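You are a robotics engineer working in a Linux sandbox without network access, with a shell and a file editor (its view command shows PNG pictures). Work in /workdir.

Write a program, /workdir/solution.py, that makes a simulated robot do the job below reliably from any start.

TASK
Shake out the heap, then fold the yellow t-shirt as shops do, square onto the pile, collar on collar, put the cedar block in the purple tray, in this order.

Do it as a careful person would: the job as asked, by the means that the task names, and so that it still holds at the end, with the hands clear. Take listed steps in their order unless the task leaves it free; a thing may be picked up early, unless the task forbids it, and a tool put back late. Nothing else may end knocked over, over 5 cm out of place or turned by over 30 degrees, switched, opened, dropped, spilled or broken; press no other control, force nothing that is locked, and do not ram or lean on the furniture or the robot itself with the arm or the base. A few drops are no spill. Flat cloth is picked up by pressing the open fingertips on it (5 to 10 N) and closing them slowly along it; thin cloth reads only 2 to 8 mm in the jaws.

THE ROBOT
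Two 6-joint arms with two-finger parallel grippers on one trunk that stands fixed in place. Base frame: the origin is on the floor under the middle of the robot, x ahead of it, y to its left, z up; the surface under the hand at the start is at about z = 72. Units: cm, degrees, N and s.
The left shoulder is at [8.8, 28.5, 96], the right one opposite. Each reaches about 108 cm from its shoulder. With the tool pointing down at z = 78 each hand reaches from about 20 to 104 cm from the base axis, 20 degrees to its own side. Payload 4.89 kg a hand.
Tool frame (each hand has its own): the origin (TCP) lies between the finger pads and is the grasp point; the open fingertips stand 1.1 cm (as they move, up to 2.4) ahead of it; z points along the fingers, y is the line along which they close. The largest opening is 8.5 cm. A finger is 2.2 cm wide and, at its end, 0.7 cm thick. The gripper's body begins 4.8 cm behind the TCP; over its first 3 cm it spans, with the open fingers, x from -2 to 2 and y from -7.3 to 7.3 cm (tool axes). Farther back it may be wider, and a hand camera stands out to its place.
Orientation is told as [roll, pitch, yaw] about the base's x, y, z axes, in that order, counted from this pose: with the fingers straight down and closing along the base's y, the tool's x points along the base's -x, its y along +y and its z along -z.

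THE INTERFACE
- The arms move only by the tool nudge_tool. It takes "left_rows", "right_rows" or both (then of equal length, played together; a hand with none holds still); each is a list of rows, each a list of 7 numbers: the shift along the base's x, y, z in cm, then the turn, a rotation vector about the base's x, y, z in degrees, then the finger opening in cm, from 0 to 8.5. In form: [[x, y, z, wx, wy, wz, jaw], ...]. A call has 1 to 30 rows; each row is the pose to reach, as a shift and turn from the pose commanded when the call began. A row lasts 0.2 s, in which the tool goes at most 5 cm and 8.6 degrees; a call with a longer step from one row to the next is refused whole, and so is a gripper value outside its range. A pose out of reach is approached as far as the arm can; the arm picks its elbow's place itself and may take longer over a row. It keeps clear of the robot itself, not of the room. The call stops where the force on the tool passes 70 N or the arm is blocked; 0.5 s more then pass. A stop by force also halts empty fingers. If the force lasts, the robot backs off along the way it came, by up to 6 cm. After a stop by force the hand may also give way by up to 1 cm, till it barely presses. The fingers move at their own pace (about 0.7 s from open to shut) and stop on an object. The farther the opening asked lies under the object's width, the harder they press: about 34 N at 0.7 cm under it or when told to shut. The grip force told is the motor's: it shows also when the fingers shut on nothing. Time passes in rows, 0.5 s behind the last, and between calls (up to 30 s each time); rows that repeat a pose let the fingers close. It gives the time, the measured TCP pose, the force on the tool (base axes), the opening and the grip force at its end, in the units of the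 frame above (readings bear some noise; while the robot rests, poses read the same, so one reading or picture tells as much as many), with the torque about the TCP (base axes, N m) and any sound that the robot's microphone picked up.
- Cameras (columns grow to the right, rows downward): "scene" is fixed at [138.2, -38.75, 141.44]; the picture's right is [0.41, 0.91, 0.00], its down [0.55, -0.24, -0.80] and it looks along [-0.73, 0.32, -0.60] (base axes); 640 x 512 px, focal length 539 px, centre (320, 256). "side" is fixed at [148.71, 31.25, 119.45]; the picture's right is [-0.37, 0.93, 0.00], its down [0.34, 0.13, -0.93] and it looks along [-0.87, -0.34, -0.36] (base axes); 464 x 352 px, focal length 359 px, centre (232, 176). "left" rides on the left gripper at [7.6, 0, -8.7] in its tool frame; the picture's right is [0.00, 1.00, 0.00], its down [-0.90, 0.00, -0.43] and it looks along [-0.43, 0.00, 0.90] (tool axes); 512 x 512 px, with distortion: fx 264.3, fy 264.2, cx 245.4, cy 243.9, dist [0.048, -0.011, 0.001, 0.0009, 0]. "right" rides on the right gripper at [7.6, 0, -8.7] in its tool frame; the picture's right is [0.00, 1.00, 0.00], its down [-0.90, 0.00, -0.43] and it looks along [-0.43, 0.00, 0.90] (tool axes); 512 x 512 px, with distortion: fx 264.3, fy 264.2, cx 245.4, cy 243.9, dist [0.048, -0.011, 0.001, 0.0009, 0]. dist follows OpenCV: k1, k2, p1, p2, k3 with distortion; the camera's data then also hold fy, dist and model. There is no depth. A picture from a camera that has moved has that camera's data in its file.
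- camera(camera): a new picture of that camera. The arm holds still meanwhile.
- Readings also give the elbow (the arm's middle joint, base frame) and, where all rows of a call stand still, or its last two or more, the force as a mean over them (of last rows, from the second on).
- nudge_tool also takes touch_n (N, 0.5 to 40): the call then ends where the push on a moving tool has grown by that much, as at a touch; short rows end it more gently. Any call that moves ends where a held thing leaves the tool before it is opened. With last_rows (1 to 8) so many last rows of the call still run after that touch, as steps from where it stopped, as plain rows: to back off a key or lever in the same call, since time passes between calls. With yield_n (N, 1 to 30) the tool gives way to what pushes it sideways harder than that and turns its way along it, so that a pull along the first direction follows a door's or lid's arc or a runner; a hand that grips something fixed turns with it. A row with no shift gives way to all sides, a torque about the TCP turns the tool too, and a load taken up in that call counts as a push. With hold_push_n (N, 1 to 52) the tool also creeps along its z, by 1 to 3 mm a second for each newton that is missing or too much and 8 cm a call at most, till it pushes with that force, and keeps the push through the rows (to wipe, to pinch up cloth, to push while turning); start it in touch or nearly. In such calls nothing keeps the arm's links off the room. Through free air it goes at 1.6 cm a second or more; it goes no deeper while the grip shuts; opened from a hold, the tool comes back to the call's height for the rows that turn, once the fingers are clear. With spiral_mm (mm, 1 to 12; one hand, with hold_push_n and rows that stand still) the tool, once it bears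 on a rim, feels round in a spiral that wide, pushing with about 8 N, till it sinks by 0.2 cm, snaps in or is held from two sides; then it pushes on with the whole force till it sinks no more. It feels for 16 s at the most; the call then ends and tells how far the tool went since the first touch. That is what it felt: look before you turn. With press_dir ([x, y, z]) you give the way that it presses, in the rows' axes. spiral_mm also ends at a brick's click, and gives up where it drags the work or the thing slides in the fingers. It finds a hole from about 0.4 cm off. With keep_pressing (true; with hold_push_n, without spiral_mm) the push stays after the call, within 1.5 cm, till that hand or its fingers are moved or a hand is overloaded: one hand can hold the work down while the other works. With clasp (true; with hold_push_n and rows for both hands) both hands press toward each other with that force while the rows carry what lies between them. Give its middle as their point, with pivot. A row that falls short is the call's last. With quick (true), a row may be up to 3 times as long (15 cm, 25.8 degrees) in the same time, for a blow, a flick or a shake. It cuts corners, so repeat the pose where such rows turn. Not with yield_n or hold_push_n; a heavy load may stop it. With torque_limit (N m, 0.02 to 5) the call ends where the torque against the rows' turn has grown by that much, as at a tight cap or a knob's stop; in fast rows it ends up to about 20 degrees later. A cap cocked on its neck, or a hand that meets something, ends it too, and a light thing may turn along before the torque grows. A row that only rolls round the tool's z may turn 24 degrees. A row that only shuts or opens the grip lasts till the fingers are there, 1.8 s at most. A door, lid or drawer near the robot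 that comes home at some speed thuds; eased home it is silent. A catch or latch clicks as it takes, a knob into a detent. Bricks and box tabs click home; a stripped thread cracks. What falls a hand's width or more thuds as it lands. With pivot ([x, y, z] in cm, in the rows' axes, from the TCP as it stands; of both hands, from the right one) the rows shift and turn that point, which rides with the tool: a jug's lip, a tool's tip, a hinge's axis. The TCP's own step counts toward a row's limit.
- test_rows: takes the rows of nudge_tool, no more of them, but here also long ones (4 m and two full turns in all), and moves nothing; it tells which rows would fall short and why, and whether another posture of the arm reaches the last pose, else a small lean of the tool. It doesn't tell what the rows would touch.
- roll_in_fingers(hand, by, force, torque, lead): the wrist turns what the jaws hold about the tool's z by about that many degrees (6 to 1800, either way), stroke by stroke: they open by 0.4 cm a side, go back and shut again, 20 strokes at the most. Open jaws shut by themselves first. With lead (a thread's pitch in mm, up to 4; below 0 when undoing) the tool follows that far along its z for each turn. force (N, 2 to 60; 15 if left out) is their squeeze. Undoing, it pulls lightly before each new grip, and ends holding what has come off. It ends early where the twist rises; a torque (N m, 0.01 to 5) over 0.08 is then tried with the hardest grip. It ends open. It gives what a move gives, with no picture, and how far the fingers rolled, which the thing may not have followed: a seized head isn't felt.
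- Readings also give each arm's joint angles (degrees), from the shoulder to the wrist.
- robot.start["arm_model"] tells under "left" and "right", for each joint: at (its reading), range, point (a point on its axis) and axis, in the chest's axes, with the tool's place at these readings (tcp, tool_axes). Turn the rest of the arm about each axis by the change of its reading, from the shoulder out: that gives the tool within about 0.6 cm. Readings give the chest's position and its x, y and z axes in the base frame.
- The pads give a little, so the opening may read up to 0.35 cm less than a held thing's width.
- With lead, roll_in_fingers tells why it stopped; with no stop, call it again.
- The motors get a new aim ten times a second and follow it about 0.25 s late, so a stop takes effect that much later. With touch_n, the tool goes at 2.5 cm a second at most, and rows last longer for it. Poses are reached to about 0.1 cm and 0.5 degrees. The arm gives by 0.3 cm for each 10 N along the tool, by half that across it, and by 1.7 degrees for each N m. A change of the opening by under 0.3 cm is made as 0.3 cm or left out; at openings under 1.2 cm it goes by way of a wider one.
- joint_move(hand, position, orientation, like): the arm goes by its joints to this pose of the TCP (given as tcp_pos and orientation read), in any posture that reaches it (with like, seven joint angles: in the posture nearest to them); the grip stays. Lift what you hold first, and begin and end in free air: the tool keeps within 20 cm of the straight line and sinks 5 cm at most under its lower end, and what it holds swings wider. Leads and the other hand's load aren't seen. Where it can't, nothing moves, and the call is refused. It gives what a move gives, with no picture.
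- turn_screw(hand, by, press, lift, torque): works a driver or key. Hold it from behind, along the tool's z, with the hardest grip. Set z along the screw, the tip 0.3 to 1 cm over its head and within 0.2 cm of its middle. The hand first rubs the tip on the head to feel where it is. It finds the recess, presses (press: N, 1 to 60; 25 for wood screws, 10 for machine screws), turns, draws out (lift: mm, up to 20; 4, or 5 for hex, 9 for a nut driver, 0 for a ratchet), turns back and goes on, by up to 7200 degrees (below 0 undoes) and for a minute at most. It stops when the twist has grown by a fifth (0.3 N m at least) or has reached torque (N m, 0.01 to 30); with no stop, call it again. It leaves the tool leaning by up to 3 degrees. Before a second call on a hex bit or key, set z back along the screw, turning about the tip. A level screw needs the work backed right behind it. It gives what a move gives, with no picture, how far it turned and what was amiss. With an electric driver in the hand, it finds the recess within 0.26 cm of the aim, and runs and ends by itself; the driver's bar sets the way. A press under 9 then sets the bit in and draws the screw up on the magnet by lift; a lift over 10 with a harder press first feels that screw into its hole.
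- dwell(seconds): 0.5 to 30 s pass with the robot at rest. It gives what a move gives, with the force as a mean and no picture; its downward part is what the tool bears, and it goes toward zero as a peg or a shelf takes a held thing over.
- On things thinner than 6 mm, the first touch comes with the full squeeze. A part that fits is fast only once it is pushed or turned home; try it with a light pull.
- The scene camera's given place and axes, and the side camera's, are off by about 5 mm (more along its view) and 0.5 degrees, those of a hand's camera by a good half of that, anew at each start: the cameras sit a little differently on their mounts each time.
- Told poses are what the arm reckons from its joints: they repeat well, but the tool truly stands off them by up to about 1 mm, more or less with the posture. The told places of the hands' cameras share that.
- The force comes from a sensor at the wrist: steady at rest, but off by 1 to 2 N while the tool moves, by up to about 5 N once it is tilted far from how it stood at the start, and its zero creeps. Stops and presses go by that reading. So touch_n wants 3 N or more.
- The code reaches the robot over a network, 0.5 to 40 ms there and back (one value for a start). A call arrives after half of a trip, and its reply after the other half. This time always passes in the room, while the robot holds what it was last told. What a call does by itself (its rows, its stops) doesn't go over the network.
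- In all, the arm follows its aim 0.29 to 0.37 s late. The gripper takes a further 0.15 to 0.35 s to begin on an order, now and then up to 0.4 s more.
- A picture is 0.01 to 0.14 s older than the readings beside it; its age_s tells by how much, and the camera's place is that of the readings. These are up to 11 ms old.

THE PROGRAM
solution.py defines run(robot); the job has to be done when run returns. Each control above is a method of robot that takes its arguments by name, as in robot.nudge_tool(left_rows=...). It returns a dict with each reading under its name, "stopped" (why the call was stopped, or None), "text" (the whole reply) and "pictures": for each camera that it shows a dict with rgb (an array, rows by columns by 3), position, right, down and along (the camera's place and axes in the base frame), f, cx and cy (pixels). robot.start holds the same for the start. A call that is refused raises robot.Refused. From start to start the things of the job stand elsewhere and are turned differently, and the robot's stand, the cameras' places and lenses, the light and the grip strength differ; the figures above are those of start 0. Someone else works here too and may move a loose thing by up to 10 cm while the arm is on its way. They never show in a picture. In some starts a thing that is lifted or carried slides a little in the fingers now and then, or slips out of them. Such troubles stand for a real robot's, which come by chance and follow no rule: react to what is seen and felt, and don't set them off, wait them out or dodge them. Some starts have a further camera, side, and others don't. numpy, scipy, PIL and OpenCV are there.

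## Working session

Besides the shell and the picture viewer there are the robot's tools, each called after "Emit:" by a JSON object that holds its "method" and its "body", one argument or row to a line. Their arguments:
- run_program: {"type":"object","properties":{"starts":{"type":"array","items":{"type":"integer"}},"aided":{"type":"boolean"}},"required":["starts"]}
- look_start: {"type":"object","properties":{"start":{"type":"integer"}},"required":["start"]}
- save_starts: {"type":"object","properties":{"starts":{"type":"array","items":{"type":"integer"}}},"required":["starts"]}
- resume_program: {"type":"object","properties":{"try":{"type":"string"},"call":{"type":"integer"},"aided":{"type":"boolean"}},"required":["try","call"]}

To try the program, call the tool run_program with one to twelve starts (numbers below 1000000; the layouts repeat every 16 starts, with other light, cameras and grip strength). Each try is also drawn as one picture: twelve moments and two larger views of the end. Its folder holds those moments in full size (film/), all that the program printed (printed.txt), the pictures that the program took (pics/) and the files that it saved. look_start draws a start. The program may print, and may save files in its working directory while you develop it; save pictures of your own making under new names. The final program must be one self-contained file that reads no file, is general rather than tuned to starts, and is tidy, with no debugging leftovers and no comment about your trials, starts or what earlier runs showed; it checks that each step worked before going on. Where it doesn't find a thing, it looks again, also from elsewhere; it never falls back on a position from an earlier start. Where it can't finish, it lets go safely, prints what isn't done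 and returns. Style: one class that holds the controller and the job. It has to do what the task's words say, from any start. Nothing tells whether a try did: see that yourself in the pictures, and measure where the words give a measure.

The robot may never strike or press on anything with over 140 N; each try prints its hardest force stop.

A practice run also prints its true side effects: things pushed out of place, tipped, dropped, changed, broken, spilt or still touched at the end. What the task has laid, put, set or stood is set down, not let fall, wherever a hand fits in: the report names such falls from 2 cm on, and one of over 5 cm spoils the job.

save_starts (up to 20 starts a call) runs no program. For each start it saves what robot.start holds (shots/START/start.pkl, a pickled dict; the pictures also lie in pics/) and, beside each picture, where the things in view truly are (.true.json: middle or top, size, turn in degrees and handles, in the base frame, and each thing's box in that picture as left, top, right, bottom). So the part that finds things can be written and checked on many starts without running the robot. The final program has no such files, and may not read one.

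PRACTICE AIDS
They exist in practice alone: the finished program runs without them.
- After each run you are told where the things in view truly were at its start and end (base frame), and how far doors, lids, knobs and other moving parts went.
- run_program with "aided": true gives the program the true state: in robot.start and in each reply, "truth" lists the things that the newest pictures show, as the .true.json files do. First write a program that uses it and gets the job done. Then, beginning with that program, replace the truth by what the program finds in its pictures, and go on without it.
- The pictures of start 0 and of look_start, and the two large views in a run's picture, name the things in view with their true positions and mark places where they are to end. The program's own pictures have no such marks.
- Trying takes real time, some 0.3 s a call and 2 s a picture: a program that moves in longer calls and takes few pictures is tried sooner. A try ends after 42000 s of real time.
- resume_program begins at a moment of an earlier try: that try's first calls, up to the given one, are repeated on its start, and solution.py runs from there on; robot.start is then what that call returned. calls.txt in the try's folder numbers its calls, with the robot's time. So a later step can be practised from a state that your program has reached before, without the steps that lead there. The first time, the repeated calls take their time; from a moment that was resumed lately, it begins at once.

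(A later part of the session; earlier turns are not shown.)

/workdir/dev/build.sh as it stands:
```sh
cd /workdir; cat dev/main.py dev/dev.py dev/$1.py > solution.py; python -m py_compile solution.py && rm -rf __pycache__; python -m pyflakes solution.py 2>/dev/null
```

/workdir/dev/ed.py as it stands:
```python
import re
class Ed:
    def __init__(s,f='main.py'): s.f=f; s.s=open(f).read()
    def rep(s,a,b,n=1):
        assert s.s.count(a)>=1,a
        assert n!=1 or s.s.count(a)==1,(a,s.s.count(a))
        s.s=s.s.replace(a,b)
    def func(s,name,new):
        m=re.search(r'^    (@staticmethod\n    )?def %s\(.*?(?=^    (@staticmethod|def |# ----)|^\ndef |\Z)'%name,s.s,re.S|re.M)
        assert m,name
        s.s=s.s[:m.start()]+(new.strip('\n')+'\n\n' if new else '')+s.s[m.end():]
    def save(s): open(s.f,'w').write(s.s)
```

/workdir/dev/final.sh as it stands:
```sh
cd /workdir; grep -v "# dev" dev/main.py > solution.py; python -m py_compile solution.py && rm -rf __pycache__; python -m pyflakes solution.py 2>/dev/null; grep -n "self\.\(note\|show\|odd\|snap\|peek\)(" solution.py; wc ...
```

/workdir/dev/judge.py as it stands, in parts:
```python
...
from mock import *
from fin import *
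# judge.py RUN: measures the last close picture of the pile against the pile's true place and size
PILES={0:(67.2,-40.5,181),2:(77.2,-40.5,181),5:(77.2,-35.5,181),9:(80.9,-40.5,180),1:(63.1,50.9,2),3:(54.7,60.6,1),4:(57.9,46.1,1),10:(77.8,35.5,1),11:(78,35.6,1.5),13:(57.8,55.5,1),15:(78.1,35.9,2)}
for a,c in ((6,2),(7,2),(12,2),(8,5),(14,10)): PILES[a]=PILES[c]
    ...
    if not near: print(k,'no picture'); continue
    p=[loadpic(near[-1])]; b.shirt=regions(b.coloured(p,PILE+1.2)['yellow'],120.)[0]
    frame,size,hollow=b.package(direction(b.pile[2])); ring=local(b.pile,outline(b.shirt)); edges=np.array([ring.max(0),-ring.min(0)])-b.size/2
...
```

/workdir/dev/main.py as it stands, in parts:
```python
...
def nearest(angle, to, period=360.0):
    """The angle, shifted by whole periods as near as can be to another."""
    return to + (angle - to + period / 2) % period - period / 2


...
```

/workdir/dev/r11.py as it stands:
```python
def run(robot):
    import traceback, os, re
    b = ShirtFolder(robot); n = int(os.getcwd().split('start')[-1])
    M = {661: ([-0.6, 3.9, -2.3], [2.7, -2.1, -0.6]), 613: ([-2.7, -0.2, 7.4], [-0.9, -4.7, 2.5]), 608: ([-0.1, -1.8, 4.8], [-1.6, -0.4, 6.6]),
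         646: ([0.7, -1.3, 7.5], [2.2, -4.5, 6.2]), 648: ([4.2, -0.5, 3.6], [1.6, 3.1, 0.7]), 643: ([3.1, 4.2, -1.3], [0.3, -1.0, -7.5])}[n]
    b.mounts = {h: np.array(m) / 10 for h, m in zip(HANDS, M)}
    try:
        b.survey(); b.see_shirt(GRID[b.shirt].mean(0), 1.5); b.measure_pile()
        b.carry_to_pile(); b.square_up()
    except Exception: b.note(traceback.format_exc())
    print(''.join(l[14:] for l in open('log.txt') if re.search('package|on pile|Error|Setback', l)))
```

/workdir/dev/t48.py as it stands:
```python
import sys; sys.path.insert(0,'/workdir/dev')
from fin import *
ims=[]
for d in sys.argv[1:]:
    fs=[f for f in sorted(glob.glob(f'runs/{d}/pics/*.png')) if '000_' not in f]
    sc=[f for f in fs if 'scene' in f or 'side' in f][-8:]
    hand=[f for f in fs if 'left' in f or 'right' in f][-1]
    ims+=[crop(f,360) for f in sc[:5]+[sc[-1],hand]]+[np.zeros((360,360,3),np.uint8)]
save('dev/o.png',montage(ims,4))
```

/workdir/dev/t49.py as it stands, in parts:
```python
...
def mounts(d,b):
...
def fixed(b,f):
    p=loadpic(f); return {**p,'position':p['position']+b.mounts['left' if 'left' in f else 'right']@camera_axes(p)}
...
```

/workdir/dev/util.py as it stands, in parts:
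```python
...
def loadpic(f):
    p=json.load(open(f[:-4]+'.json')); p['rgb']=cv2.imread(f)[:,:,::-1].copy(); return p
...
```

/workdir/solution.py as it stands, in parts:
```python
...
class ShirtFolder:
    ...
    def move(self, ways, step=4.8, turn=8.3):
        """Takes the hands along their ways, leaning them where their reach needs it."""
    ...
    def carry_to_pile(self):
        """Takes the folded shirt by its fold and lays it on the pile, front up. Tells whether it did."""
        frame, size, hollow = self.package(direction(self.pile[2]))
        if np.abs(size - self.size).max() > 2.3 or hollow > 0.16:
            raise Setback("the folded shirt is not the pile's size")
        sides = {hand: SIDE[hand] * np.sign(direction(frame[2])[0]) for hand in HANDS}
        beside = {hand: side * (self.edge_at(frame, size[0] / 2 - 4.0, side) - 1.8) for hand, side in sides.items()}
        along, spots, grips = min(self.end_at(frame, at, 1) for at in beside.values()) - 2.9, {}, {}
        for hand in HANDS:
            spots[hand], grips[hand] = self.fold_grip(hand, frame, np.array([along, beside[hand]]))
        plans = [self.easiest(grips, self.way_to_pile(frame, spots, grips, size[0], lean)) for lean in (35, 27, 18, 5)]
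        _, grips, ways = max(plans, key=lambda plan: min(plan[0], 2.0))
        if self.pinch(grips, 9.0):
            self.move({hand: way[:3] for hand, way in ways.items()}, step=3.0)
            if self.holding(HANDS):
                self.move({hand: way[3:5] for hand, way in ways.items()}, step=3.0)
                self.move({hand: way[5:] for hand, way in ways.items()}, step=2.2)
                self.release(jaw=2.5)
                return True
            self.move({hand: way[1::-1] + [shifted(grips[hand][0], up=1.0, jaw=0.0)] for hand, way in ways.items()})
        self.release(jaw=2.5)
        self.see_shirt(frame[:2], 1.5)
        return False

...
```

```bash
cd /workdir; sed -i 's/M = {661/M = {681: ([-0.5, -0.7, 9.5], [5.1, -2.5, 4.4]), 505: ([1.1, -0.2, -1.9], [1.1, -1.1, -5.1]), 661/' dev/r11.py
cat > dev/var.py <<'EOF'
import sys,os
os.system('sh /workdir/dev/build.sh r11')
s=open('/workdir/solution.py').read()
a="                self.move({hand: way[5:] for hand, way in ways.items()}, step=2.2)\n"
b="""                for i, j in ((5, 6), (6, 8), (8, 11), (11, 14), (14, 17)):
                    self.move({hand: way[i:j] for hand, way in ways.items()}, step=2.2); self.peek()
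                self.move({hand: way[17:] for hand, way in ways.items()}, step=2.2)
"""
args=sys.argv[1:]
if args and args[0]=='peek': args=[a,b]+args[1:]
for a,b in zip(args[::2],args[1::2]):
    assert a in s,a; s=s.replace(a,b)
open('/workdir/solution.py','w').write(s)
EOF
python dev/var.py peek
```

```text
(no output)
```

Emit:
{"method": "resume_program", "body": {
  "try": "041_start681",
  "call": 93
}}

```text
start 681: the program ran to its end; ended at 233 s after 34 calls; force stops 0; side effects: none; picture: runs/042_start681/film.png
truly, at the start (base frame, cm): yellow t-shirt middle [71.4, 32.4, 75.2], its own corners (two of the hem, then the upper outer ends) [[72.7, 40.3, 72.1], [71.9, 33.0, 72.1], [60.8, 29.6, 72.1], [80.1, 36.2, 72.1]], the middle of its top edge [67.5, 24.7, 72.5], 21% lying open; cedar block middle [95.6, 30.4, 73.1], turned 71.0 degrees; purple tray top [98.0, -40.4, 72.6], turned 89.0 degrees; folded red t-shirt middle [80.8, -40.5, 75.7], turned 90.0 degrees; yellow cleaning cloth middle [32.7, 67.7, 88.1], its own corners [[43.1, 75.7, 88.2], [23.4, 76.3, 88.1], [22.7, 60.4, 88.1], [42.3, 59.8, 88.1]], 100% lying open; folded blue t-shirt middle [81.4, -39.9, 73.6], turned 87.0 degrees; order board middle [85.2, -40.1, 73.5], turned 89.0 degrees
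truly, at the end (base frame, cm): yellow t-shirt middle [82.0, -40.4, 78.4], its own corners (two of the hem, then the upper outer ends) [[76.2, -46.7, 77.7], [74.7, -36.9, 77.3], [77.1, -36.7, 77.6], [80.1, -43.6, 78.4]], the middle of its top edge [72.3, -41.0, 76.9], 26% lying open; cedar block middle [95.6, 30.4, 73.1], turned 71.0 degrees; purple tray top [98.0, -40.4, 72.6], turned 89.0 degrees; yellow cleaning cloth middle [32.7, 67.7, 88.1], its own corners [[43.1, 75.7, 88.2], [23.4, 76.3, 88.1], [22.7, 60.4, 88.1], [42.3, 59.8, 88.1]], 100% lying open; folded red t-shirt middle [80.9, -40.5, 75.7], turned 90.0 degrees; folded blue t-shirt middle [81.4, -39.9, 73.6], turned 87.0 degrees; order board middle [85.2, -40.1, 73.5], turned 89.0 degrees
package [73.9, 0.3, -179.3] [21.9, 17.7] 0.05
on pile [-0.6, 0.1] 3.4 [22.1, 17.4] 0.04 [[-0.9, -0.2], [0.6, -0.3]] 0.41
```

```bash
cd /workdir; python dev/t48.py 042_start681; grep "open\|short\|over\|laid" runs/042_start681/log.txt | cut -c1-260 | sed -n '1,2p;9,12p'
```

```text
[  997 203.2] short [-0.0, 0.0] 3.02 spots [7.6, -6.1] [7.6, 6.9] [63.7, 6.2, 72.9, -89.3, -5.8, 24.9, 5.0]
[  998 203.2] open 19 [[-6.8, 28.9], [-15.8, 36.0], [-23.1, 39.0], [-32.4, 41.0]]
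[ 1188 217.9]   over | [ 71.8 -34.5 97.2 -88.7 -8.6 29.9] F [0.3, -3.5, -1.0] T [8.0, 4.0] w 0.62 j -48 -48 | [ 72.1 -48. 97.3 91.3 -0.3 -0.2] F [0.1, 2.0, 0.0] T [3.0, 0.0] w 0.86 j -108 108
[ 1316 225.5]   laid | [ 85.9 -33.6 83. -88.7 -46.2 43.3] F [1.4, -4.3, 0.0] T [19.0, 16.0] w 0.59 j -50 -50 | [ 86.2 -47.1 83. 91.2 20.9 0.8] F [0.0, 1.9, -0.1] T [13.0, 2.0] w 0.82 j -102 102
```

View /workdir/dev/o.png

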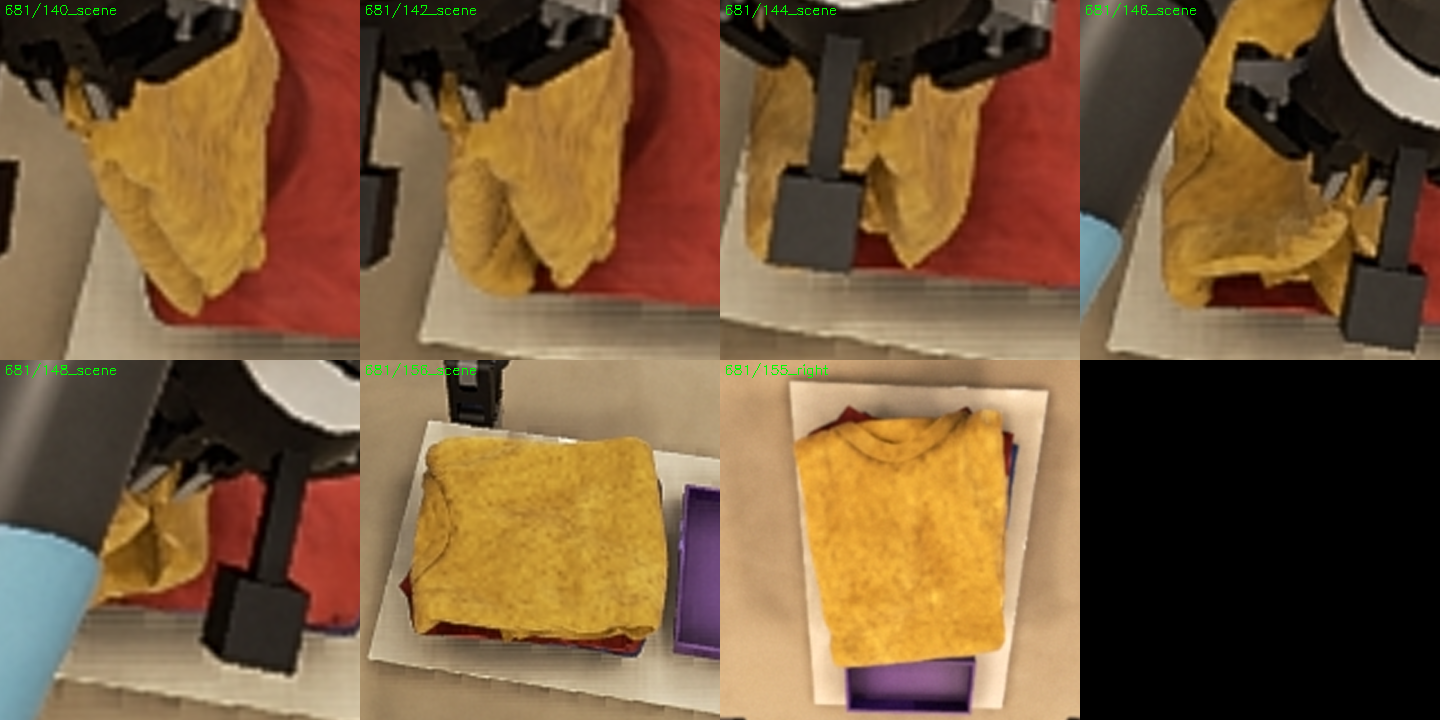

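```bash
cd /workdir; python dev/var.py "- 0.7 * early" "- 0.25 * early"
```

```text
(no output)
```

Emit:
{"method": "resume_program", "body": {
  "try": "041_start681",
  "call": 93
}}

```text
start 681: the program ran to its end; ended at 231 s after 24 calls; force stops 0; side effects: none; picture: runs/043_start681/film.png
truly, at the start (base frame, cm): yellow t-shirt middle [71.4, 32.4, 75.2], its own corners (two of the hem, then the upper outer ends) [[72.7, 40.3, 72.1], [71.9, 33.0, 72.1], [60.8, 29.6, 72.1], [80.1, 36.2, 72.1]], the middle of its top edge [67.5, 24.7, 72.5], 21% lying open; cedar block middle [95.6, 30.4, 73.1], turned 71.0 degrees; purple tray top [98.0, -40.4, 72.6], turned 89.0 degrees; folded red t-shirt middle [80.8, -40.5, 75.7], turned 90.0 degrees; yellow cleaning cloth middle [32.7, 67.7, 88.1], its own corners [[43.1, 75.7, 88.2], [23.4, 76.3, 88.1], [22.7, 60.4, 88.1], [42.3, 59.8, 88.1]], 100% lying open; folded blue t-shirt middle [81.4, -39.9, 73.6], turned 87.0 degrees; order board middle [85.2, -40.1, 73.5], turned 89.0 degrees
truly, at the end (base frame, cm): yellow t-shirt middle [81.0, -40.6, 78.3], its own corners (two of the hem, then the upper outer ends) [[75.1, -46.5, 77.6], [74.0, -37.3, 77.8], [77.2, -37.0, 77.6], [78.8, -44.3, 78.5]], the middle of its top edge [68.9, -41.5, 76.5], 27% lying open; cedar block middle [95.6, 30.4, 73.1], turned 71.0 degrees; purple tray top [98.0, -40.4, 72.6], turned 89.0 degrees; yellow cleaning cloth middle [32.7, 67.7, 88.1], its own corners [[43.1, 75.7, 88.2], [23.4, 76.3, 88.1], [22.7, 60.4, 88.1], [42.3, 59.8, 88.1]], 100% lying open; folded red t-shirt middle [80.9, -40.5, 75.7], turned 90.0 degrees; folded blue t-shirt middle [81.4, -39.9, 73.6], turned 87.0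 degrees; order board middle [85.2, -40.1, 73.5], turned 89.0 degrees
package [73.9, 0.4, -179.3] [21.9, 17.9] 0.06
on pile [1.1, 0.2] 0.66 [24.1, 17.5] 0.07 [[1.8, -0.4], [-0.4, -0.9]] 0.41
```

```bash
cd /workdir; python dev/t48.py 043_start681
```

```text
(no output)
```

View /workdir/dev/o.png

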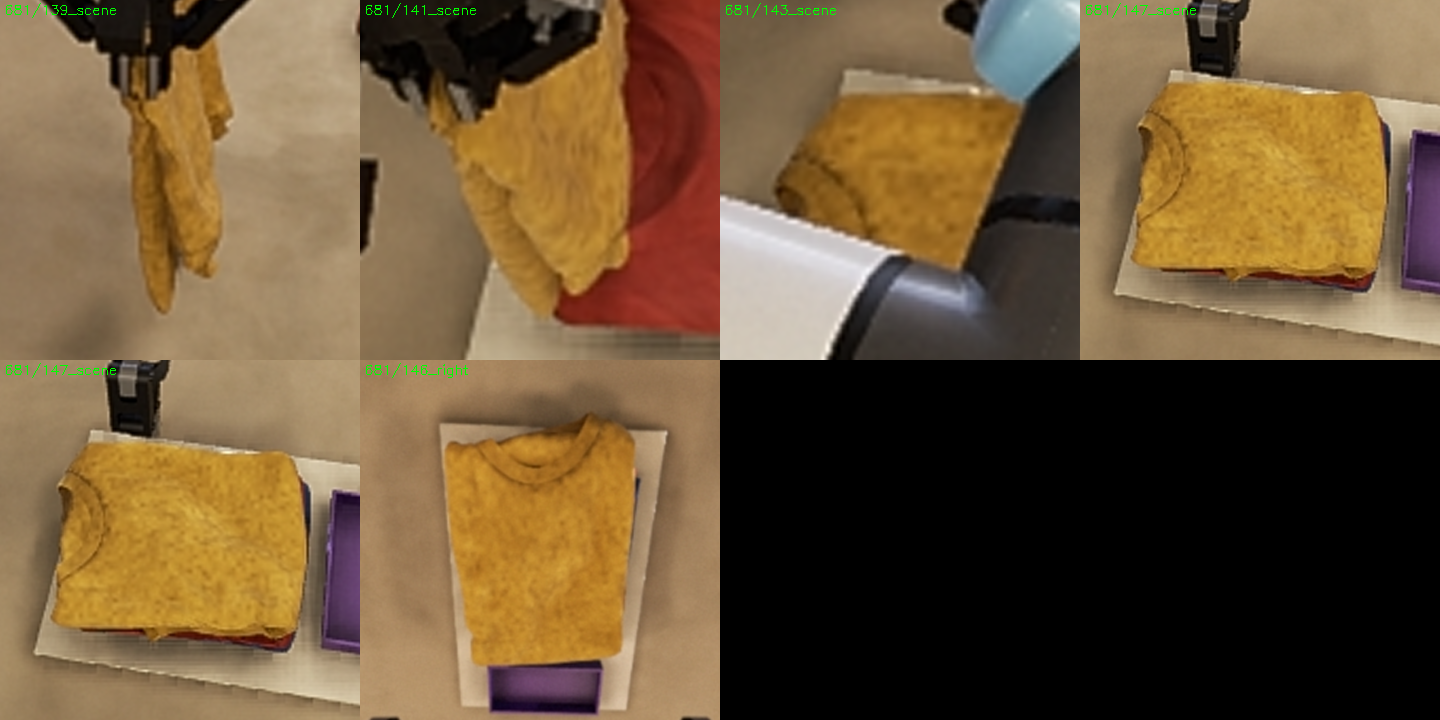

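```bash
cd /workdir/dev; cat > e59.py <<'EOF'
from ed import Ed
e=Ed()
e.rep("begin, end = length / 2 - 0.4 * facing - 0.7 * early, -spots[far][0] - 0.85 - 0.5 * early",
      "begin, end = length / 2 - 0.4 * facing, -spots[far][0] - 0.85")
e.rep("shift = self.allowance + (0.0, 0.2 * side * early)","shift = self.allowance + early * np.array([-0.48, 0.2 * side])")
e.rep("""            if np.abs([*edges, size - self.size]).max() < limit and abs(nearest(frame[2] - self.pile[2], 0.0)) < 6.0:
""","""            askew = abs(nearest(frame[2] - self.pile[2], 0.0))
            if np.abs([*edges, size - self.size]).max() < limit and askew < 2.5 * limit:
""")
e.save()
EOF
python e59.py; awk 'length>120 && !/# dev/' main.py; timeout 550 python t5.py 210 211 217 221 213 | grep "carry\|<<<\|Error"; cd ..; sh dev/final.sh; cp dev/main.py dev/main_044.py
python - <<'EOF'
s=open('/workdir/dev/judge.py').read()
s=s.replace("from fin import *\n","from fin import *\nfrom t49 import mounts,fixed\n").replace("p=[loadpic(near[-1])];","mounts(d,b); p=[fixed(b,near[-1])];")
open('/workdir/dev/judge.py','w').write(s)
EOF
```

```text
   carry        t313.1 gap   3.4 spare   0.6 twist  110 
   carry        t314.9 gap   2.3 spare   0.6 twist  114 
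   carry        t312.5 gap   7.0 spare   0.4 twist  110 
   carry        t314.9 gap   2.7 spare   0.6 twist  113 
   carry        t311.9 gap   7.0 spare   0.6 twist  107 
1239 solution.py
```

Emit:
{"method": "run_program", "body": {
  "starts": [697,713,729,745,761,690,693,694,700,704,705,719]
}}

```text
start 697: the program ran to its end; ended at 289 s after 143 calls; force stops 0; side effects: none; picture: runs/044_start697/film.png
truly, at the start (base frame, cm): yellow t-shirt middle [71.4, 32.4, 75.2], its own corners (two of the hem, then the upper outer ends) [[72.7, 40.3, 72.1], [71.9, 33.0, 72.1], [60.8, 29.6, 72.1], [80.1, 36.2, 72.1]], the middle of its top edge [67.5, 24.7, 72.5], 21% lying open; cedar block middle [95.6, 30.4, 73.1], turned 71.0 degrees; purple tray top [98.0, -40.4, 72.6], turned 89.0 degrees; yellow cleaning cloth middle [32.7, 67.7, 88.1], its own corners [[43.1, 75.7, 88.2], [23.4, 76.3, 88.1], [22.7, 60.4, 88.1], [42.3, 59.8, 88.1]], 100% lying open
truly, at the end (base frame, cm): yellow t-shirt middle [81.3, -40.4, 78.2], its own corners (two of the hem, then the upper outer ends) [[73.8, -44.9, 77.2], [75.1, -36.7, 77.7], [76.9, -36.0, 78.4], [76.7, -43.4, 78.0]], the middle of its top edge [69.0, -40.7, 76.8], 27% lying open; cedar block middle [98.0, -40.4, 73.7], turned 90.0 degrees; purple tray top [98.0, -40.4, 72.6], turned 89.0 degrees; yellow cleaning cloth middle [32.7, 67.7, 88.1], its own corners [[43.1, 75.7, 88.2], [23.4, 76.3, 88.1], [22.7, 60.4, 88.1], [42.3, 59.8, 88.1]], 100% lying open

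start 713: the program ran to its end; ended at 282 s after 132 calls; force stops 0; side effects: none; picture: runs/044_start713/film.png
truly, at the start (base frame, cm): yellow t-shirt middle [71.4, 32.4, 75.2], its own corners (two of the hem, then the upper outer ends) [[72.7, 40.3, 72.1], [71.9, 33.0, 72.1], [60.8, 29.6, 72.1], [80.1, 36.2, 72.1]], the middle of its top edge [67.5, 24.7, 72.5], 21% lying open; cedar block middle [95.6, 30.4, 73.1], turned 71.0 degrees; purple tray top [98.0, -40.4, 72.6], turned 89.0 degrees; yellow cleaning cloth middle [32.7, 67.7, 88.1], its own corners [[43.1, 75.7, 88.2], [23.4, 76.3, 88.1], [22.7, 60.4, 88.1], [42.3, 59.8, 88.1]], 100% lying open
truly, at the end (base frame, cm): yellow t-shirt middle [81.1, -40.2, 78.2], its own corners (two of the hem, then the upper outer ends) [[74.1, -44.6, 77.5], [73.4, -37.2, 77.7], [75.7, -36.9, 78.9], [78.5, -44.4, 78.4]], the middle of its top edge [69.3, -40.9, 76.5], 26% lying open; cedar block middle [98.0, -40.4, 73.7], turned 90.0 degrees; purple tray top [98.0, -40.4, 72.6], turned 89.0 degrees; yellow cleaning cloth middle [32.7, 67.7, 88.1], its own corners [[43.1, 75.7, 88.2], [23.4, 76.3, 88.1], [22.7, 60.4, 88.1], [42.3, 59.8, 88.1]], 100% lying open

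start 729: the program ran to its end; ended at 285 s after 137 calls; force stops 0; side effects: none; picture: runs/044_start729/film.png
truly, at the start (base frame, cm): yellow t-shirt middle [71.4, 32.4, 75.2], its own corners (two of the hem, then the upper outer ends) [[72.7, 40.3, 72.1], [71.9, 33.0, 72.1], [60.8, 29.7, 72.1], [80.1, 36.2, 72.1]], the middle of its top edge [67.4, 24.7, 72.5], 21% lying open; cedar block middle [95.6, 30.4, 73.1], turned 71.0 degrees; purple tray top [98.0, -40.4, 72.6], turned 89.0 degrees; yellow cleaning cloth middle [32.7, 67.8, 88.1], its own corners [[43.1, 75.7, 88.2], [23.4, 76.3, 88.1], [22.6, 60.5, 88.1], [42.3, 59.8, 88.1]], 100% lying open; folded red t-shirt middle [80.9, -40.5, 75.7], turned 90.0 degrees; folded blue t-shirt middle [81.4, -39.9, 73.6], turned 87.0 degrees; order board middle [85.2, -40.1, 73.5], turned 89.0 degrees
truly, at the end (base frame, cm): yellow t-shirt middle [80.6, -40.0, 78.3], its own corners (two of the hem, then the upper outer ends) [[73.1, -44.6, 77.4], [74.3, -37.2, 77.4], [75.2, -36.0, 77.9], [76.0, -44.4, 77.8]], the middle of its top edge [68.6, -40.6, 76.2], 26% lying open; cedar block middle [98.0, -40.6, 73.7], turned 90.0 degrees; purple tray top [98.0, -40.4, 72.6], turned 89.0 degrees; yellow cleaning cloth middle [32.7, 67.8, 88.1], its own corners [[43.1, 75.7, 88.2], [23.4, 76.3, 88.1], [22.6, 60.5, 88.1], [42.3, 59.8, 88.1]], 100% lying open

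start 745: the program ran to its end; ended at 281 s after 135 calls; force stops 0; side effects: none; picture: runs/044_start745/film.png
truly, at the start (base frame, cm): yellow t-shirt middle [71.4, 32.4, 75.2], its own corners (two of the hem, then the upper outer ends) [[72.7, 40.3, 72.1], [71.9, 33.0, 72.1], [60.8, 29.6, 72.1], [80.1, 36.2, 72.1]], the middle of its top edge [67.5, 24.7, 72.5], 21% lying open; cedar block middle [95.6, 30.4, 73.1], turned 71.0 degrees; purple tray top [98.0, -40.4, 72.6], turned 89.0 degrees; yellow cleaning cloth middle [32.7, 67.7, 88.1], its own corners [[43.1, 75.7, 88.2], [23.4, 76.3, 88.1], [22.7, 60.4, 88.1], [42.3, 59.8, 88.1]], 100% lying open; folded red t-shirt middle [80.8, -40.5, 75.7], turned 90.0 degrees
truly, at the end (base frame, cm): yellow t-shirt middle [80.9, -40.6, 78.1], its own corners (two of the hem, then the upper outer ends) [[73.6, -45.8, 77.1], [74.7, -37.7, 77.9], [76.5, -36.9, 78.1], [77.3, -42.7, 77.9]], the middle of its top edge [68.8, -40.6, 75.9], 28% lying open; cedar block middle [98.1, -40.5, 73.7], turned 89.0 degrees; purple tray top [98.0, -40.4, 72.6], turned 89.0 degrees; yellow cleaning cloth middle [32.7, 67.7, 88.1], its own corners [[43.1, 75.7, 88.2], [23.4, 76.3, 88.1], [22.7, 60.4, 88.1], [42.3, 59.8, 88.1]], 100% lying open

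start 761: the program ran to its end; ended at 279 s after 134 calls; force stops 0; side effects: none; picture: runs/044_start761/film.png
truly, at the start (base frame, cm): yellow t-shirt middle [71.4, 32.4, 75.2], its own corners (two of the hem, then the upper outer ends) [[72.7, 40.3, 72.1], [71.9, 33.0, 72.1], [60.8, 29.6, 72.1], [80.1, 36.2, 72.1]], the middle of its top edge [67.5, 24.7, 72.5], 21% lying open; cedar block middle [95.6, 30.4, 73.1], turned 71.0 degrees; purple tray top [98.0, -40.4, 72.6], turned 89.0 degrees; yellow cleaning cloth middle [32.7, 67.7, 88.1], its own corners [[43.1, 75.7, 88.2], [23.4, 76.3, 88.1], [22.7, 60.4, 88.1], [42.3, 59.8, 88.1]], 100% lying open; folded red t-shirt middle [80.8, -40.5, 75.7], turned 90.0 degrees; folded blue t-shirt middle [81.4, -39.9, 73.6], turned 87.0 degrees; order board middle [85.2, -40.1, 73.5], turned 89.0 degrees
truly, at the end (base frame, cm): yellow t-shirt middle [81.0, -40.4, 78.5], its own corners (two of the hem, then the upper outer ends) [[73.4, -44.1, 77.2], [74.2, -35.9, 77.4], [75.7, -35.1, 79.1], [77.5, -40.5, 78.4]], the middle of its top edge [69.7, -40.1, 76.9], 26% lying open; cedar block middle [98.5, -40.4, 73.7], turned 90.0 degrees; purple tray top [98.0, -40.4, 72.6], turned 89.0 degrees; yellow cleaning cloth middle [32.7, 67.7, 88.1], its own corners [[43.1, 75.7, 88.2], [23.4, 76.3, 88.1], [22.7, 60.4, 88.1], [42.3, 59.8, 88.1]], 100% lying open; detergent pod middle [32.5, 81.0, 89.3], turned 87.0 degrees

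start 690: the program ran to its end; ended at 302 s after 142 calls; force stops 0; side effects: none; picture: runs/044_start690/film.png
truly, at the start (base frame, cm): yellow t-shirt middle [68.1, 33.0, 75.2], its own corners (two of the hem, then the upper outer ends) [[68.7, 40.9, 72.1], [68.5, 33.6, 72.1], [57.6, 29.5, 72.1], [76.4, 37.4, 72.1]], the middle of its top edge [64.6, 25.0, 72.5], 21% lying open; cedar block middle [92.2, 31.0, 73.1], turned 110.0 degrees; purple tray top [94.3, -40.0, 72.6], turned 90.0 degrees; folded red t-shirt middle [77.2, -40.5, 75.7], turned 91.0 degrees; folded blue t-shirt middle [77.7, -39.9, 73.6], turned 89.0 degrees; order board middle [81.5, -40.0, 73.5], turned 90.0 degrees; yellow cleaning cloth middle [27.7, 67.8, 88.1], its own corners [[38.1, 75.7, 88.2], [18.4, 76.3, 88.1], [17.6, 60.5, 88.1], [37.3, 59.8, 88.1]], 100% lying open
truly, at the end (base frame, cm): yellow t-shirt middle [77.2, -40.3, 78.2], its own corners (two of the hem, then the upper outer ends) [[70.0, -45.2, 77.4], [70.2, -36.1, 78.3], [73.4, -35.2, 77.9], [73.7, -44.1, 78.5]], the middle of its top edge [65.7, -39.7, 76.5], 27% lying open; cedar block middle [94.6, -40.1, 73.7], turned -90.0 degrees; purple tray top [94.3, -40.0, 72.6], turned 90.0 degrees; yellow cleaning cloth middle [27.7, 67.8, 88.1], its own corners [[38.1, 75.7, 88.2], [18.4, 76.3, 88.1], [17.6, 60.5, 88.1], [37.3, 59.8, 88.1]], 100% lying open

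start 693: the program ran to its end; ended at 304 s after 141 calls; force stops 0; side effects: none; picture: runs/044_start693/film.png
truly, at the start (base frame, cm): yellow t-shirt middle [68.8, 38.9, 75.2], its own corners (two of the hem, then the upper outer ends) [[67.5, 46.8, 72.1], [69.1, 39.6, 72.1], [59.6, 32.9, 72.1], [75.9, 45.3, 72.1]], the middle of its top edge [67.5, 30.3, 72.5], 21% lying open; cedar block middle [88.9, 32.3, 73.1], turned 97.0 degrees; purple tray top [94.3, -35.0, 72.6], turned 90.0 degrees
truly, at the end (base frame, cm): yellow t-shirt middle [78.0, -35.6, 78.1], its own corners (two of the hem, then the upper outer ends) [[68.7, -40.0, 77.3], [69.5, -30.9, 77.5], [73.5, -29.6, 79.3], [75.3, -39.4, 78.9]], the middle of its top edge [66.6, -36.1, 76.9], 26% lying open; cedar block middle [94.5, -35.0, 73.7], turned -90.0 degrees; purple tray top [94.3, -35.0, 72.6], turned 90.0 degrees

start 694: the program ran to its end; ended at 285 s after 135 calls; force stops 0; side effects: none; picture: runs/044_start694/film.png
truly, at the start (base frame, cm): yellow t-shirt middle [71.9, 33.7, 75.2], its own corners (two of the hem, then the upper outer ends) [[71.4, 41.6, 72.1], [72.3, 34.4, 72.1], [62.1, 28.7, 72.1], [79.6, 39.3, 72.1]], the middle of its top edge [69.7, 25.3, 72.5], 20% lying open; cedar block middle [92.7, 31.5, 73.1], turned 62.0 degrees; purple tray top [94.3, -40.0, 72.6], turned 90.0 degrees; folded red t-shirt middle [77.2, -40.5, 75.7], turned 91.0 degrees; folded blue t-shirt middle [77.7, -39.9, 73.6], turned 89.0 degrees; yellow cleaning cloth middle [27.7, 67.7, 88.1], its own corners [[38.1, 75.7, 88.2], [18.4, 76.3, 88.1], [17.7, 60.4, 88.1], [37.3, 59.8, 88.1]], 100% lying open; order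 board middle [81.5, -40.0, 73.5], turned 90.0 degrees
truly, at the end (base frame, cm): yellow t-shirt middle [78.0, -40.6, 78.2], its own corners (two of the hem, then the upper outer ends) [[70.4, -46.6, 77.9], [71.4, -36.7, 77.4], [72.6, -35.8, 78.0], [73.3, -45.1, 79.5]], the middle of its top edge [65.9, -40.7, 76.8], 29% lying open; cedar block middle [94.6, -39.9, 73.7], turned 90.0 degrees; purple tray top [94.3, -40.0, 72.6], turned 90.0 degrees; yellow cleaning cloth middle [27.7, 67.7, 88.1], its own corners [[38.1, 75.7, 88.2], [18.4, 76.3, 88.1], [17.7, 60.4, 88.1], [37.3, 59.8, 88.1]], 100% lying open

start 700: the program ran to its end; ended at 304 s after 144 calls; force stops 0; side effects: none; picture: runs/044_start700/film.png
truly, at the start (base frame, cm): yellow t-shirt middle [69.9, 32.2, 75.2], its own corners (two of the hem, then the upper outer ends) [[70.5, 40.1, 72.1], [70.3, 32.8, 72.1], [59.4, 28.7, 72.1], [78.2, 36.6, 72.1]], the middle of its top edge [66.4, 24.2, 72.5], 21% lying open; cedar block middle [89.7, 30.7, 73.1], turned 111.0 degrees; purple tray top [94.3, -40.0, 72.6], turned 90.0 degrees; folded red t-shirt middle [77.2, -40.5, 75.7], turned 91.0 degrees; folded blue t-shirt middle [77.7, -39.9, 73.6], turned 89.0 degrees; order board middle [81.5, -40.0, 73.5], turned 90.0 degrees
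truly, at the end (base frame, cm): yellow t-shirt middle [78.1, -40.6, 78.4], its own corners (two of the hem, then the upper outer ends) [[70.0, -45.2, 77.5], [72.0, -36.7, 78.6], [74.3, -36.0, 78.3], [74.6, -44.1, 78.4]], the middle of its top edge [66.0, -41.3, 76.8], 26% lying open; cedar block middle [94.8, -39.8, 73.7], turned 180.0 degrees; purple tray top [94.3, -40.0, 72.6], turned 90.0 degrees; yellow cleaning cloth middle [27.7, 67.8, 88.1], its own corners [[38.1, 75.7, 88.2], [18.4, 76.3, 88.1], [17.6, 60.5, 88.1], [37.3, 59.8, 88.1]], 100% lying open

start 704: the program ran to its end; ended at 276 s after 132 calls; force stops 0; side effects: none; picture: runs/044_start704/film.png
truly, at the start (base frame, cm): yellow t-shirt middle [60.6, 37.8, 75.2], its own corners (two of the hem, then the upper outer ends) [[57.6, 45.2, 72.1], [60.7, 38.6, 72.1], [52.8, 30.0, 72.1], [66.1, 45.5, 72.1]], the middle of its top edge [61.1, 29.1, 72.5], 20% lying open; cedar block middle [82.2, 29.1, 73.1], turned 70.0 degrees; purple tray top [84.3, -40.0, 72.6], turned 90.0 degrees
truly, at the end (base frame, cm): yellow t-shirt middle [67.6, -40.8, 78.3], its own corners (two of the hem, then the upper outer ends) [[60.1, -47.3, 76.9], [59.7, -34.6, 77.6], [61.6, -36.2, 79.1], [65.0, -45.1, 79.2]], the middle of its top edge [55.9, -40.6, 76.8], 28% lying open; cedar block middle [84.5, -40.0, 73.7], turned 90.0 degrees; purple tray top [84.3, -40.0, 72.6], turned 90.0 degrees; folded red t-shirt middle [67.2, -40.5, 75.7], turned 91.0 degrees; yellow cleaning cloth middle [17.7, 67.7, 88.1], its own corners [[28.1, 75.7, 88.2], [8.4, 76.3, 88.1], [7.7, 60.4, 88.1], [27.3, 59.8, 88.1]], 100% lying open; folded blue t-shirt middle [67.7, -39.9, 73.6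], turned 89.0 degrees; order board middle [71.5, -40.0, 73.5], turned 90.0 degrees

start 705: the program ran to its end; ended at 287 s after 136 calls; force stops 0; side effects: none; picture: runs/044_start705/film.png
truly, at the start (base frame, cm): yellow t-shirt middle [75.8, -32.1, 75.2], its own corners (two of the hem, then the upper outer ends) [[75.9, -40.0, 72.1], [75.4, -32.7, 72.1], [85.8, -27.5, 72.1], [67.9, -37.3, 72.1]], the middle of its top edge [78.4, -23.8, 72.5], 21% lying open; cedar block middle [48.8, -17.4, 73.1], turned -55.0 degrees; purple tray top [46.0, 50.2, 72.6], turned -89.0 degrees; folded red t-shirt middle [63.1, 50.9, 75.7], turned -88.0 degrees; folded blue t-shirt middle [62.6, 50.3, 73.6], turned -91.0 degrees; order board middle [58.8, 50.4, 73.5], turned -89.0 degrees
truly, at the end (base frame, cm): yellow t-shirt middle [62.0, 51.0, 78.2], its own corners (two of the hem, then the upper outer ends) [[71.0, 55.3, 78.1], [69.8, 47.2, 78.8], [65.3, 46.9, 79.3], [66.4, 54.6, 78.6]], the middle of its top edge [72.5, 51.6, 76.9], 27% lying open; cedar block middle [46.1, 50.1, 73.7], turned -90.0 degrees; purple tray top [46.0, 50.2, 72.6], turned -89.0 degrees; folded red t-shirt middle [63.1, 50.9, 75.7], turned -88.0 degrees; order board middle [58.8, 50.4, 73.5], turned -89.0 degrees; folded blue t-shirt middle [62.6, 50.3, 73.6], turned -91.0 degrees

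start 719: the program ran to its end; ended at 326 s after 166 calls; force stops 0; side effects: none; picture: runs/044_start719/film.png
truly, at the start (base frame, cm): yellow t-shirt middle [89.4, -45.4, 75.2], its own corners (two of the hem, then the upper outer ends) [[88.7, -53.3, 72.1], [89.0, -46.0, 72.1], [99.9, -41.9, 72.1], [81.0, -49.7, 72.1]], the middle of its top edge [92.9, -37.4, 72.5], 20% lying open; cedar block middle [61.0, -34.5, 73.1], turned -105.0 degrees; purple tray top [61.0, 35.3, 72.6], turned -89.0 degrees
truly, at the end (base frame, cm): yellow t-shirt middle [76.8, 36.2, 78.2], its own corners (two of the hem, then the upper outer ends) [[85.9, 40.7, 77.6], [84.9, 32.5, 78.2], [78.6, 30.9, 78.4], [79.6, 40.3, 78.8]], the middle of its top edge [88.2, 36.7, 76.9], 27% lying open; cedar block middle [60.9, 35.3, 73.7], turned -89.0 degrees; purple tray top [61.0, 35.3, 72.6], turned -89.0 degrees; order board middle [73.7, 35.4, 73.5], turned -89.0 degrees
Setback: an arm was held up: stopped in row 10 (left hand): the held thing left the tool; the commanded pose is now the measured one
```

```bash
cd /workdir; python dev/judge.py 044; cat runs/044_start*/printed.txt
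```

```text
  690 ( 2) looks 1 off [0.7 0.1] yaw  -1.0 size [ 0.6 -0.1] hollow 0.10 worst edge 0.8 sticks out 1.0
  693 ( 5) looks 1 off [0.3 0.2] yaw  -0.2 size [-0.1 -0.9] hollow 0.09 worst edge 0.6 sticks out 0.6
  694 ( 6) looks 1 off [0.2 0.1] yaw   2.9 size [0.4 0.4] hollow 0.12 worst edge 0.6 sticks out 1.1
  697 ( 9) looks 2 off [ 0.4 -0. ] yaw   2.2 size [ 1.2 -0.7] hollow 0.11 worst edge 1.1 sticks out 1.0
  700 (12) looks 1 off [0.1 0.1] yaw   2.4 size [ 0.9 -1.3] hollow 0.10 worst edge 0.6 sticks out 0.8
  704 ( 0) looks 1 off [0.3 0.5] yaw   1.8 size [0.3 0.7] hollow 0.11 worst edge 1.0 sticks out 1.3
  705 ( 1) looks 1 off [-0.6  0.2] yaw   3.4 size [-0.8 -0.5] hollow 0.09 worst edge 1.0 sticks out 0.7
  713 ( 9) looks 1 off [ 1.1 -0.3] yaw   1.7 size [ 0.4 -1.6] hollow 0.09 worst edge 1.4 sticks out 0.4
  719 (15) looks 1 off [-0.4  0.2] yaw  -0.5 size [-1.  -1.3] hollow 0.07 worst edge 1.0 sticks out 0.6
  729 ( 9) looks 1 off [ 1.2 -0.5] yaw   0.9 size [ 0.3 -1.1] hollow 0.09 worst edge 1.3 sticks out 0.7
  745 ( 9) looks 1 off [1.  0.5] yaw  -0.3 size [ 0.9 -0.4] hollow 0.09 worst edge 1.4 sticks out 0.8
  761 ( 9) looks 1 off [0.4 0.1] yaw  -1.5 size [0.3 0.3] hollow 0.11 worst edge 0.4 sticks out 0.8
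Setback: an arm was held up: stopped in row 10 (left hand): the held thing left the tool; the commanded pose is now the measured one
```

View /workdir/dev/o.png

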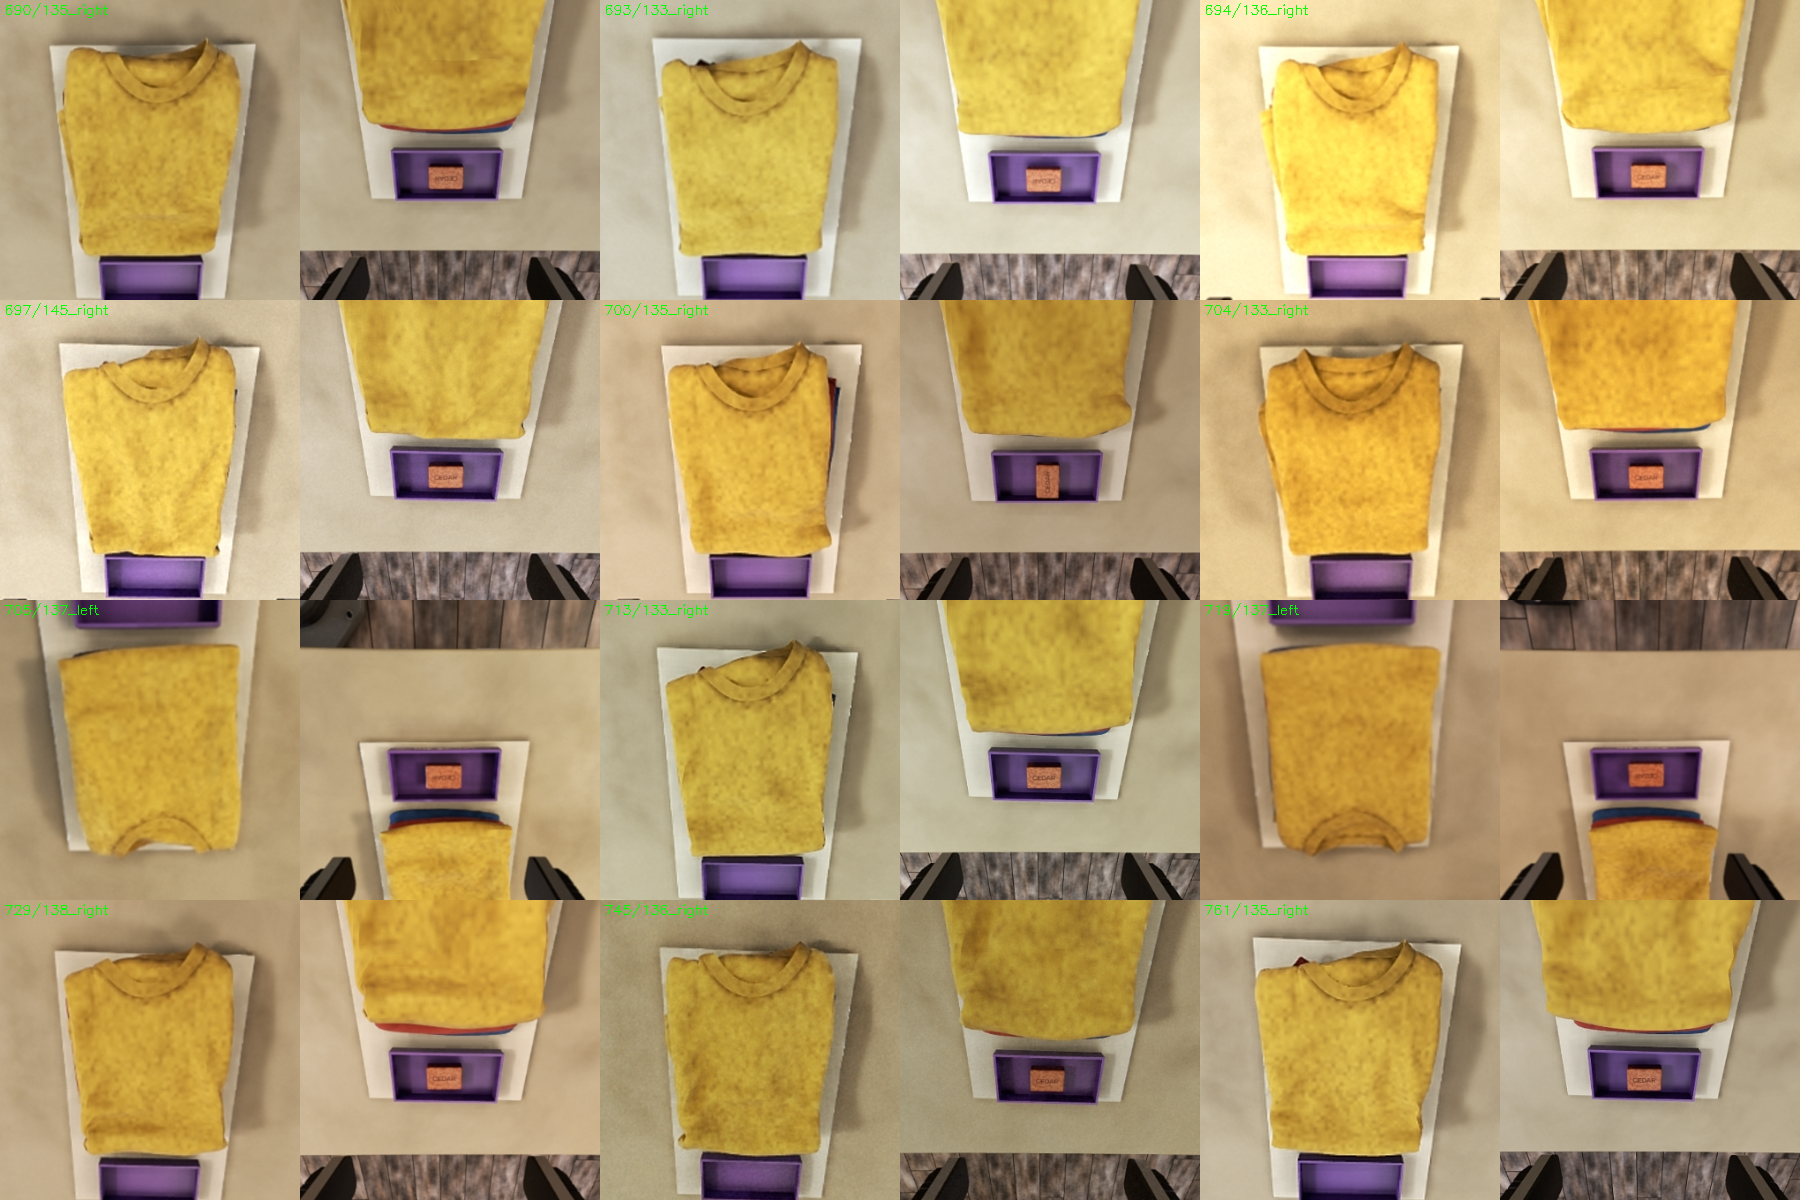

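```bash
cd /workdir && ls -la --time-style=full-iso solution.py && wc -l solution.py && python -c "import ast;ast.parse(open('solution.py').read());print('parses')" && grep -nE "^(import|from|class|def) " solution.py && echo '--- leftovers?' && grep -nEi "truth|open\(|pickle|imwrite|imread|\.save\(|debug|start [0-9]|run 0" solution.py; echo '--- judge'; python dev/judge.py 044 2>&1 | tail -40
```

```text
-rw-r--r-- 1 agent agent 67100 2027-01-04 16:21:01.957847133 +0000 solution.py
1239 solution.py
parses
2:import itertools
4:import cv2
5:import numpy as np
6:from scipy import ndimage, optimize
7:from scipy.spatial.transform import Rotation
38:def unit(v):
43:def across(v):
48:def heading(v):
52:def direction(angle):
56:def nearest(angle, to, period=360.0):
61:def pose(xy, height, yaw=0.0, lean=(0.0, 0.0), jaw=0.0):
65:def shifted(p, xy=(0.0, 0.0), up=0.0, jaw=None):
72:def rotation(p):
76:def backward(p):
82:def tcp(p):
87:def camera_axes(picture):
91:def cells(points):
96:def sample(image, points):
100:def resampled(ring, step):
108:def outline(mask):
117:def regions(mask, least, most=np.inf):
124:def rectangle(mask):
131:def hull(mask):
137:def depth_in(mask):
142:def beyond(mask):
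147:def placed(frame, points):
153:def local(frame, points):
158:class Setback(Exception):
162:class ShirtFolder:
1238:def run(robot):
--- leftovers?
--- judge
  690 ( 2) looks 1 off [0.7 0.1] yaw  -1.0 size [ 0.6 -0.1] hollow 0.10 worst edge 0.8 sticks out 1.0
  693 ( 5) looks 1 off [0.3 0.2] yaw  -0.2 size [-0.1 -0.9] hollow 0.09 worst edge 0.6 sticks out 0.6
  694 ( 6) looks 1 off [0.2 0.1] yaw   2.9 size [0.4 0.4] hollow 0.12 worst edge 0.6 sticks out 1.1
  697 ( 9) looks 2 off [ 0.4 -0. ] yaw   2.2 size [ 1.2 -0.7] hollow 0.11 worst edge 1.1 sticks out 1.0
  700 (12) looks 1 off [0.1 0.1] yaw   2.4 size [ 0.9 -1.3] hollow 0.10 worst edge 0.6 sticks out 0.8
  704 ( 0) looks 1 off [0.3 0.5] yaw   1.8 size [0.3 0.7] hollow 0.11 worst edge 1.0 sticks out 1.3
  705 ( 1) looks 1 off [-0.6  0.2] yaw   3.4 size [-0.8 -0.5] hollow 0.09 worst edge 1.0 sticks out 0.7
  713 ( 9) looks 1 off [ 1.1 -0.3] yaw   1.7 size [ 0.4 -1.6] hollow 0.09 worst edge 1.4 sticks out 0.4
  719 (15) looks 1 off [-0.4  0.2] yaw  -0.5 size [-1.  -1.3] hollow 0.07 worst edge 1.0 sticks out 0.6
  729 ( 9) looks 1 off [ 1.2 -0.5] yaw   0.9 size [ 0.3 -1.1] hollow 0.09 worst edge 1.3 sticks out 0.7
  745 ( 9) looks 1 off [1.  0.5] yaw  -0.3 size [ 0.9 -0.4] hollow 0.09 worst edge 1.4 sticks out 0.8
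  761 ( 9) looks 1 off [0.4 0.1] yaw  -1.5 size [0.3 0.3] hollow 0.11 worst edge 0.4 sticks out 0.8
```

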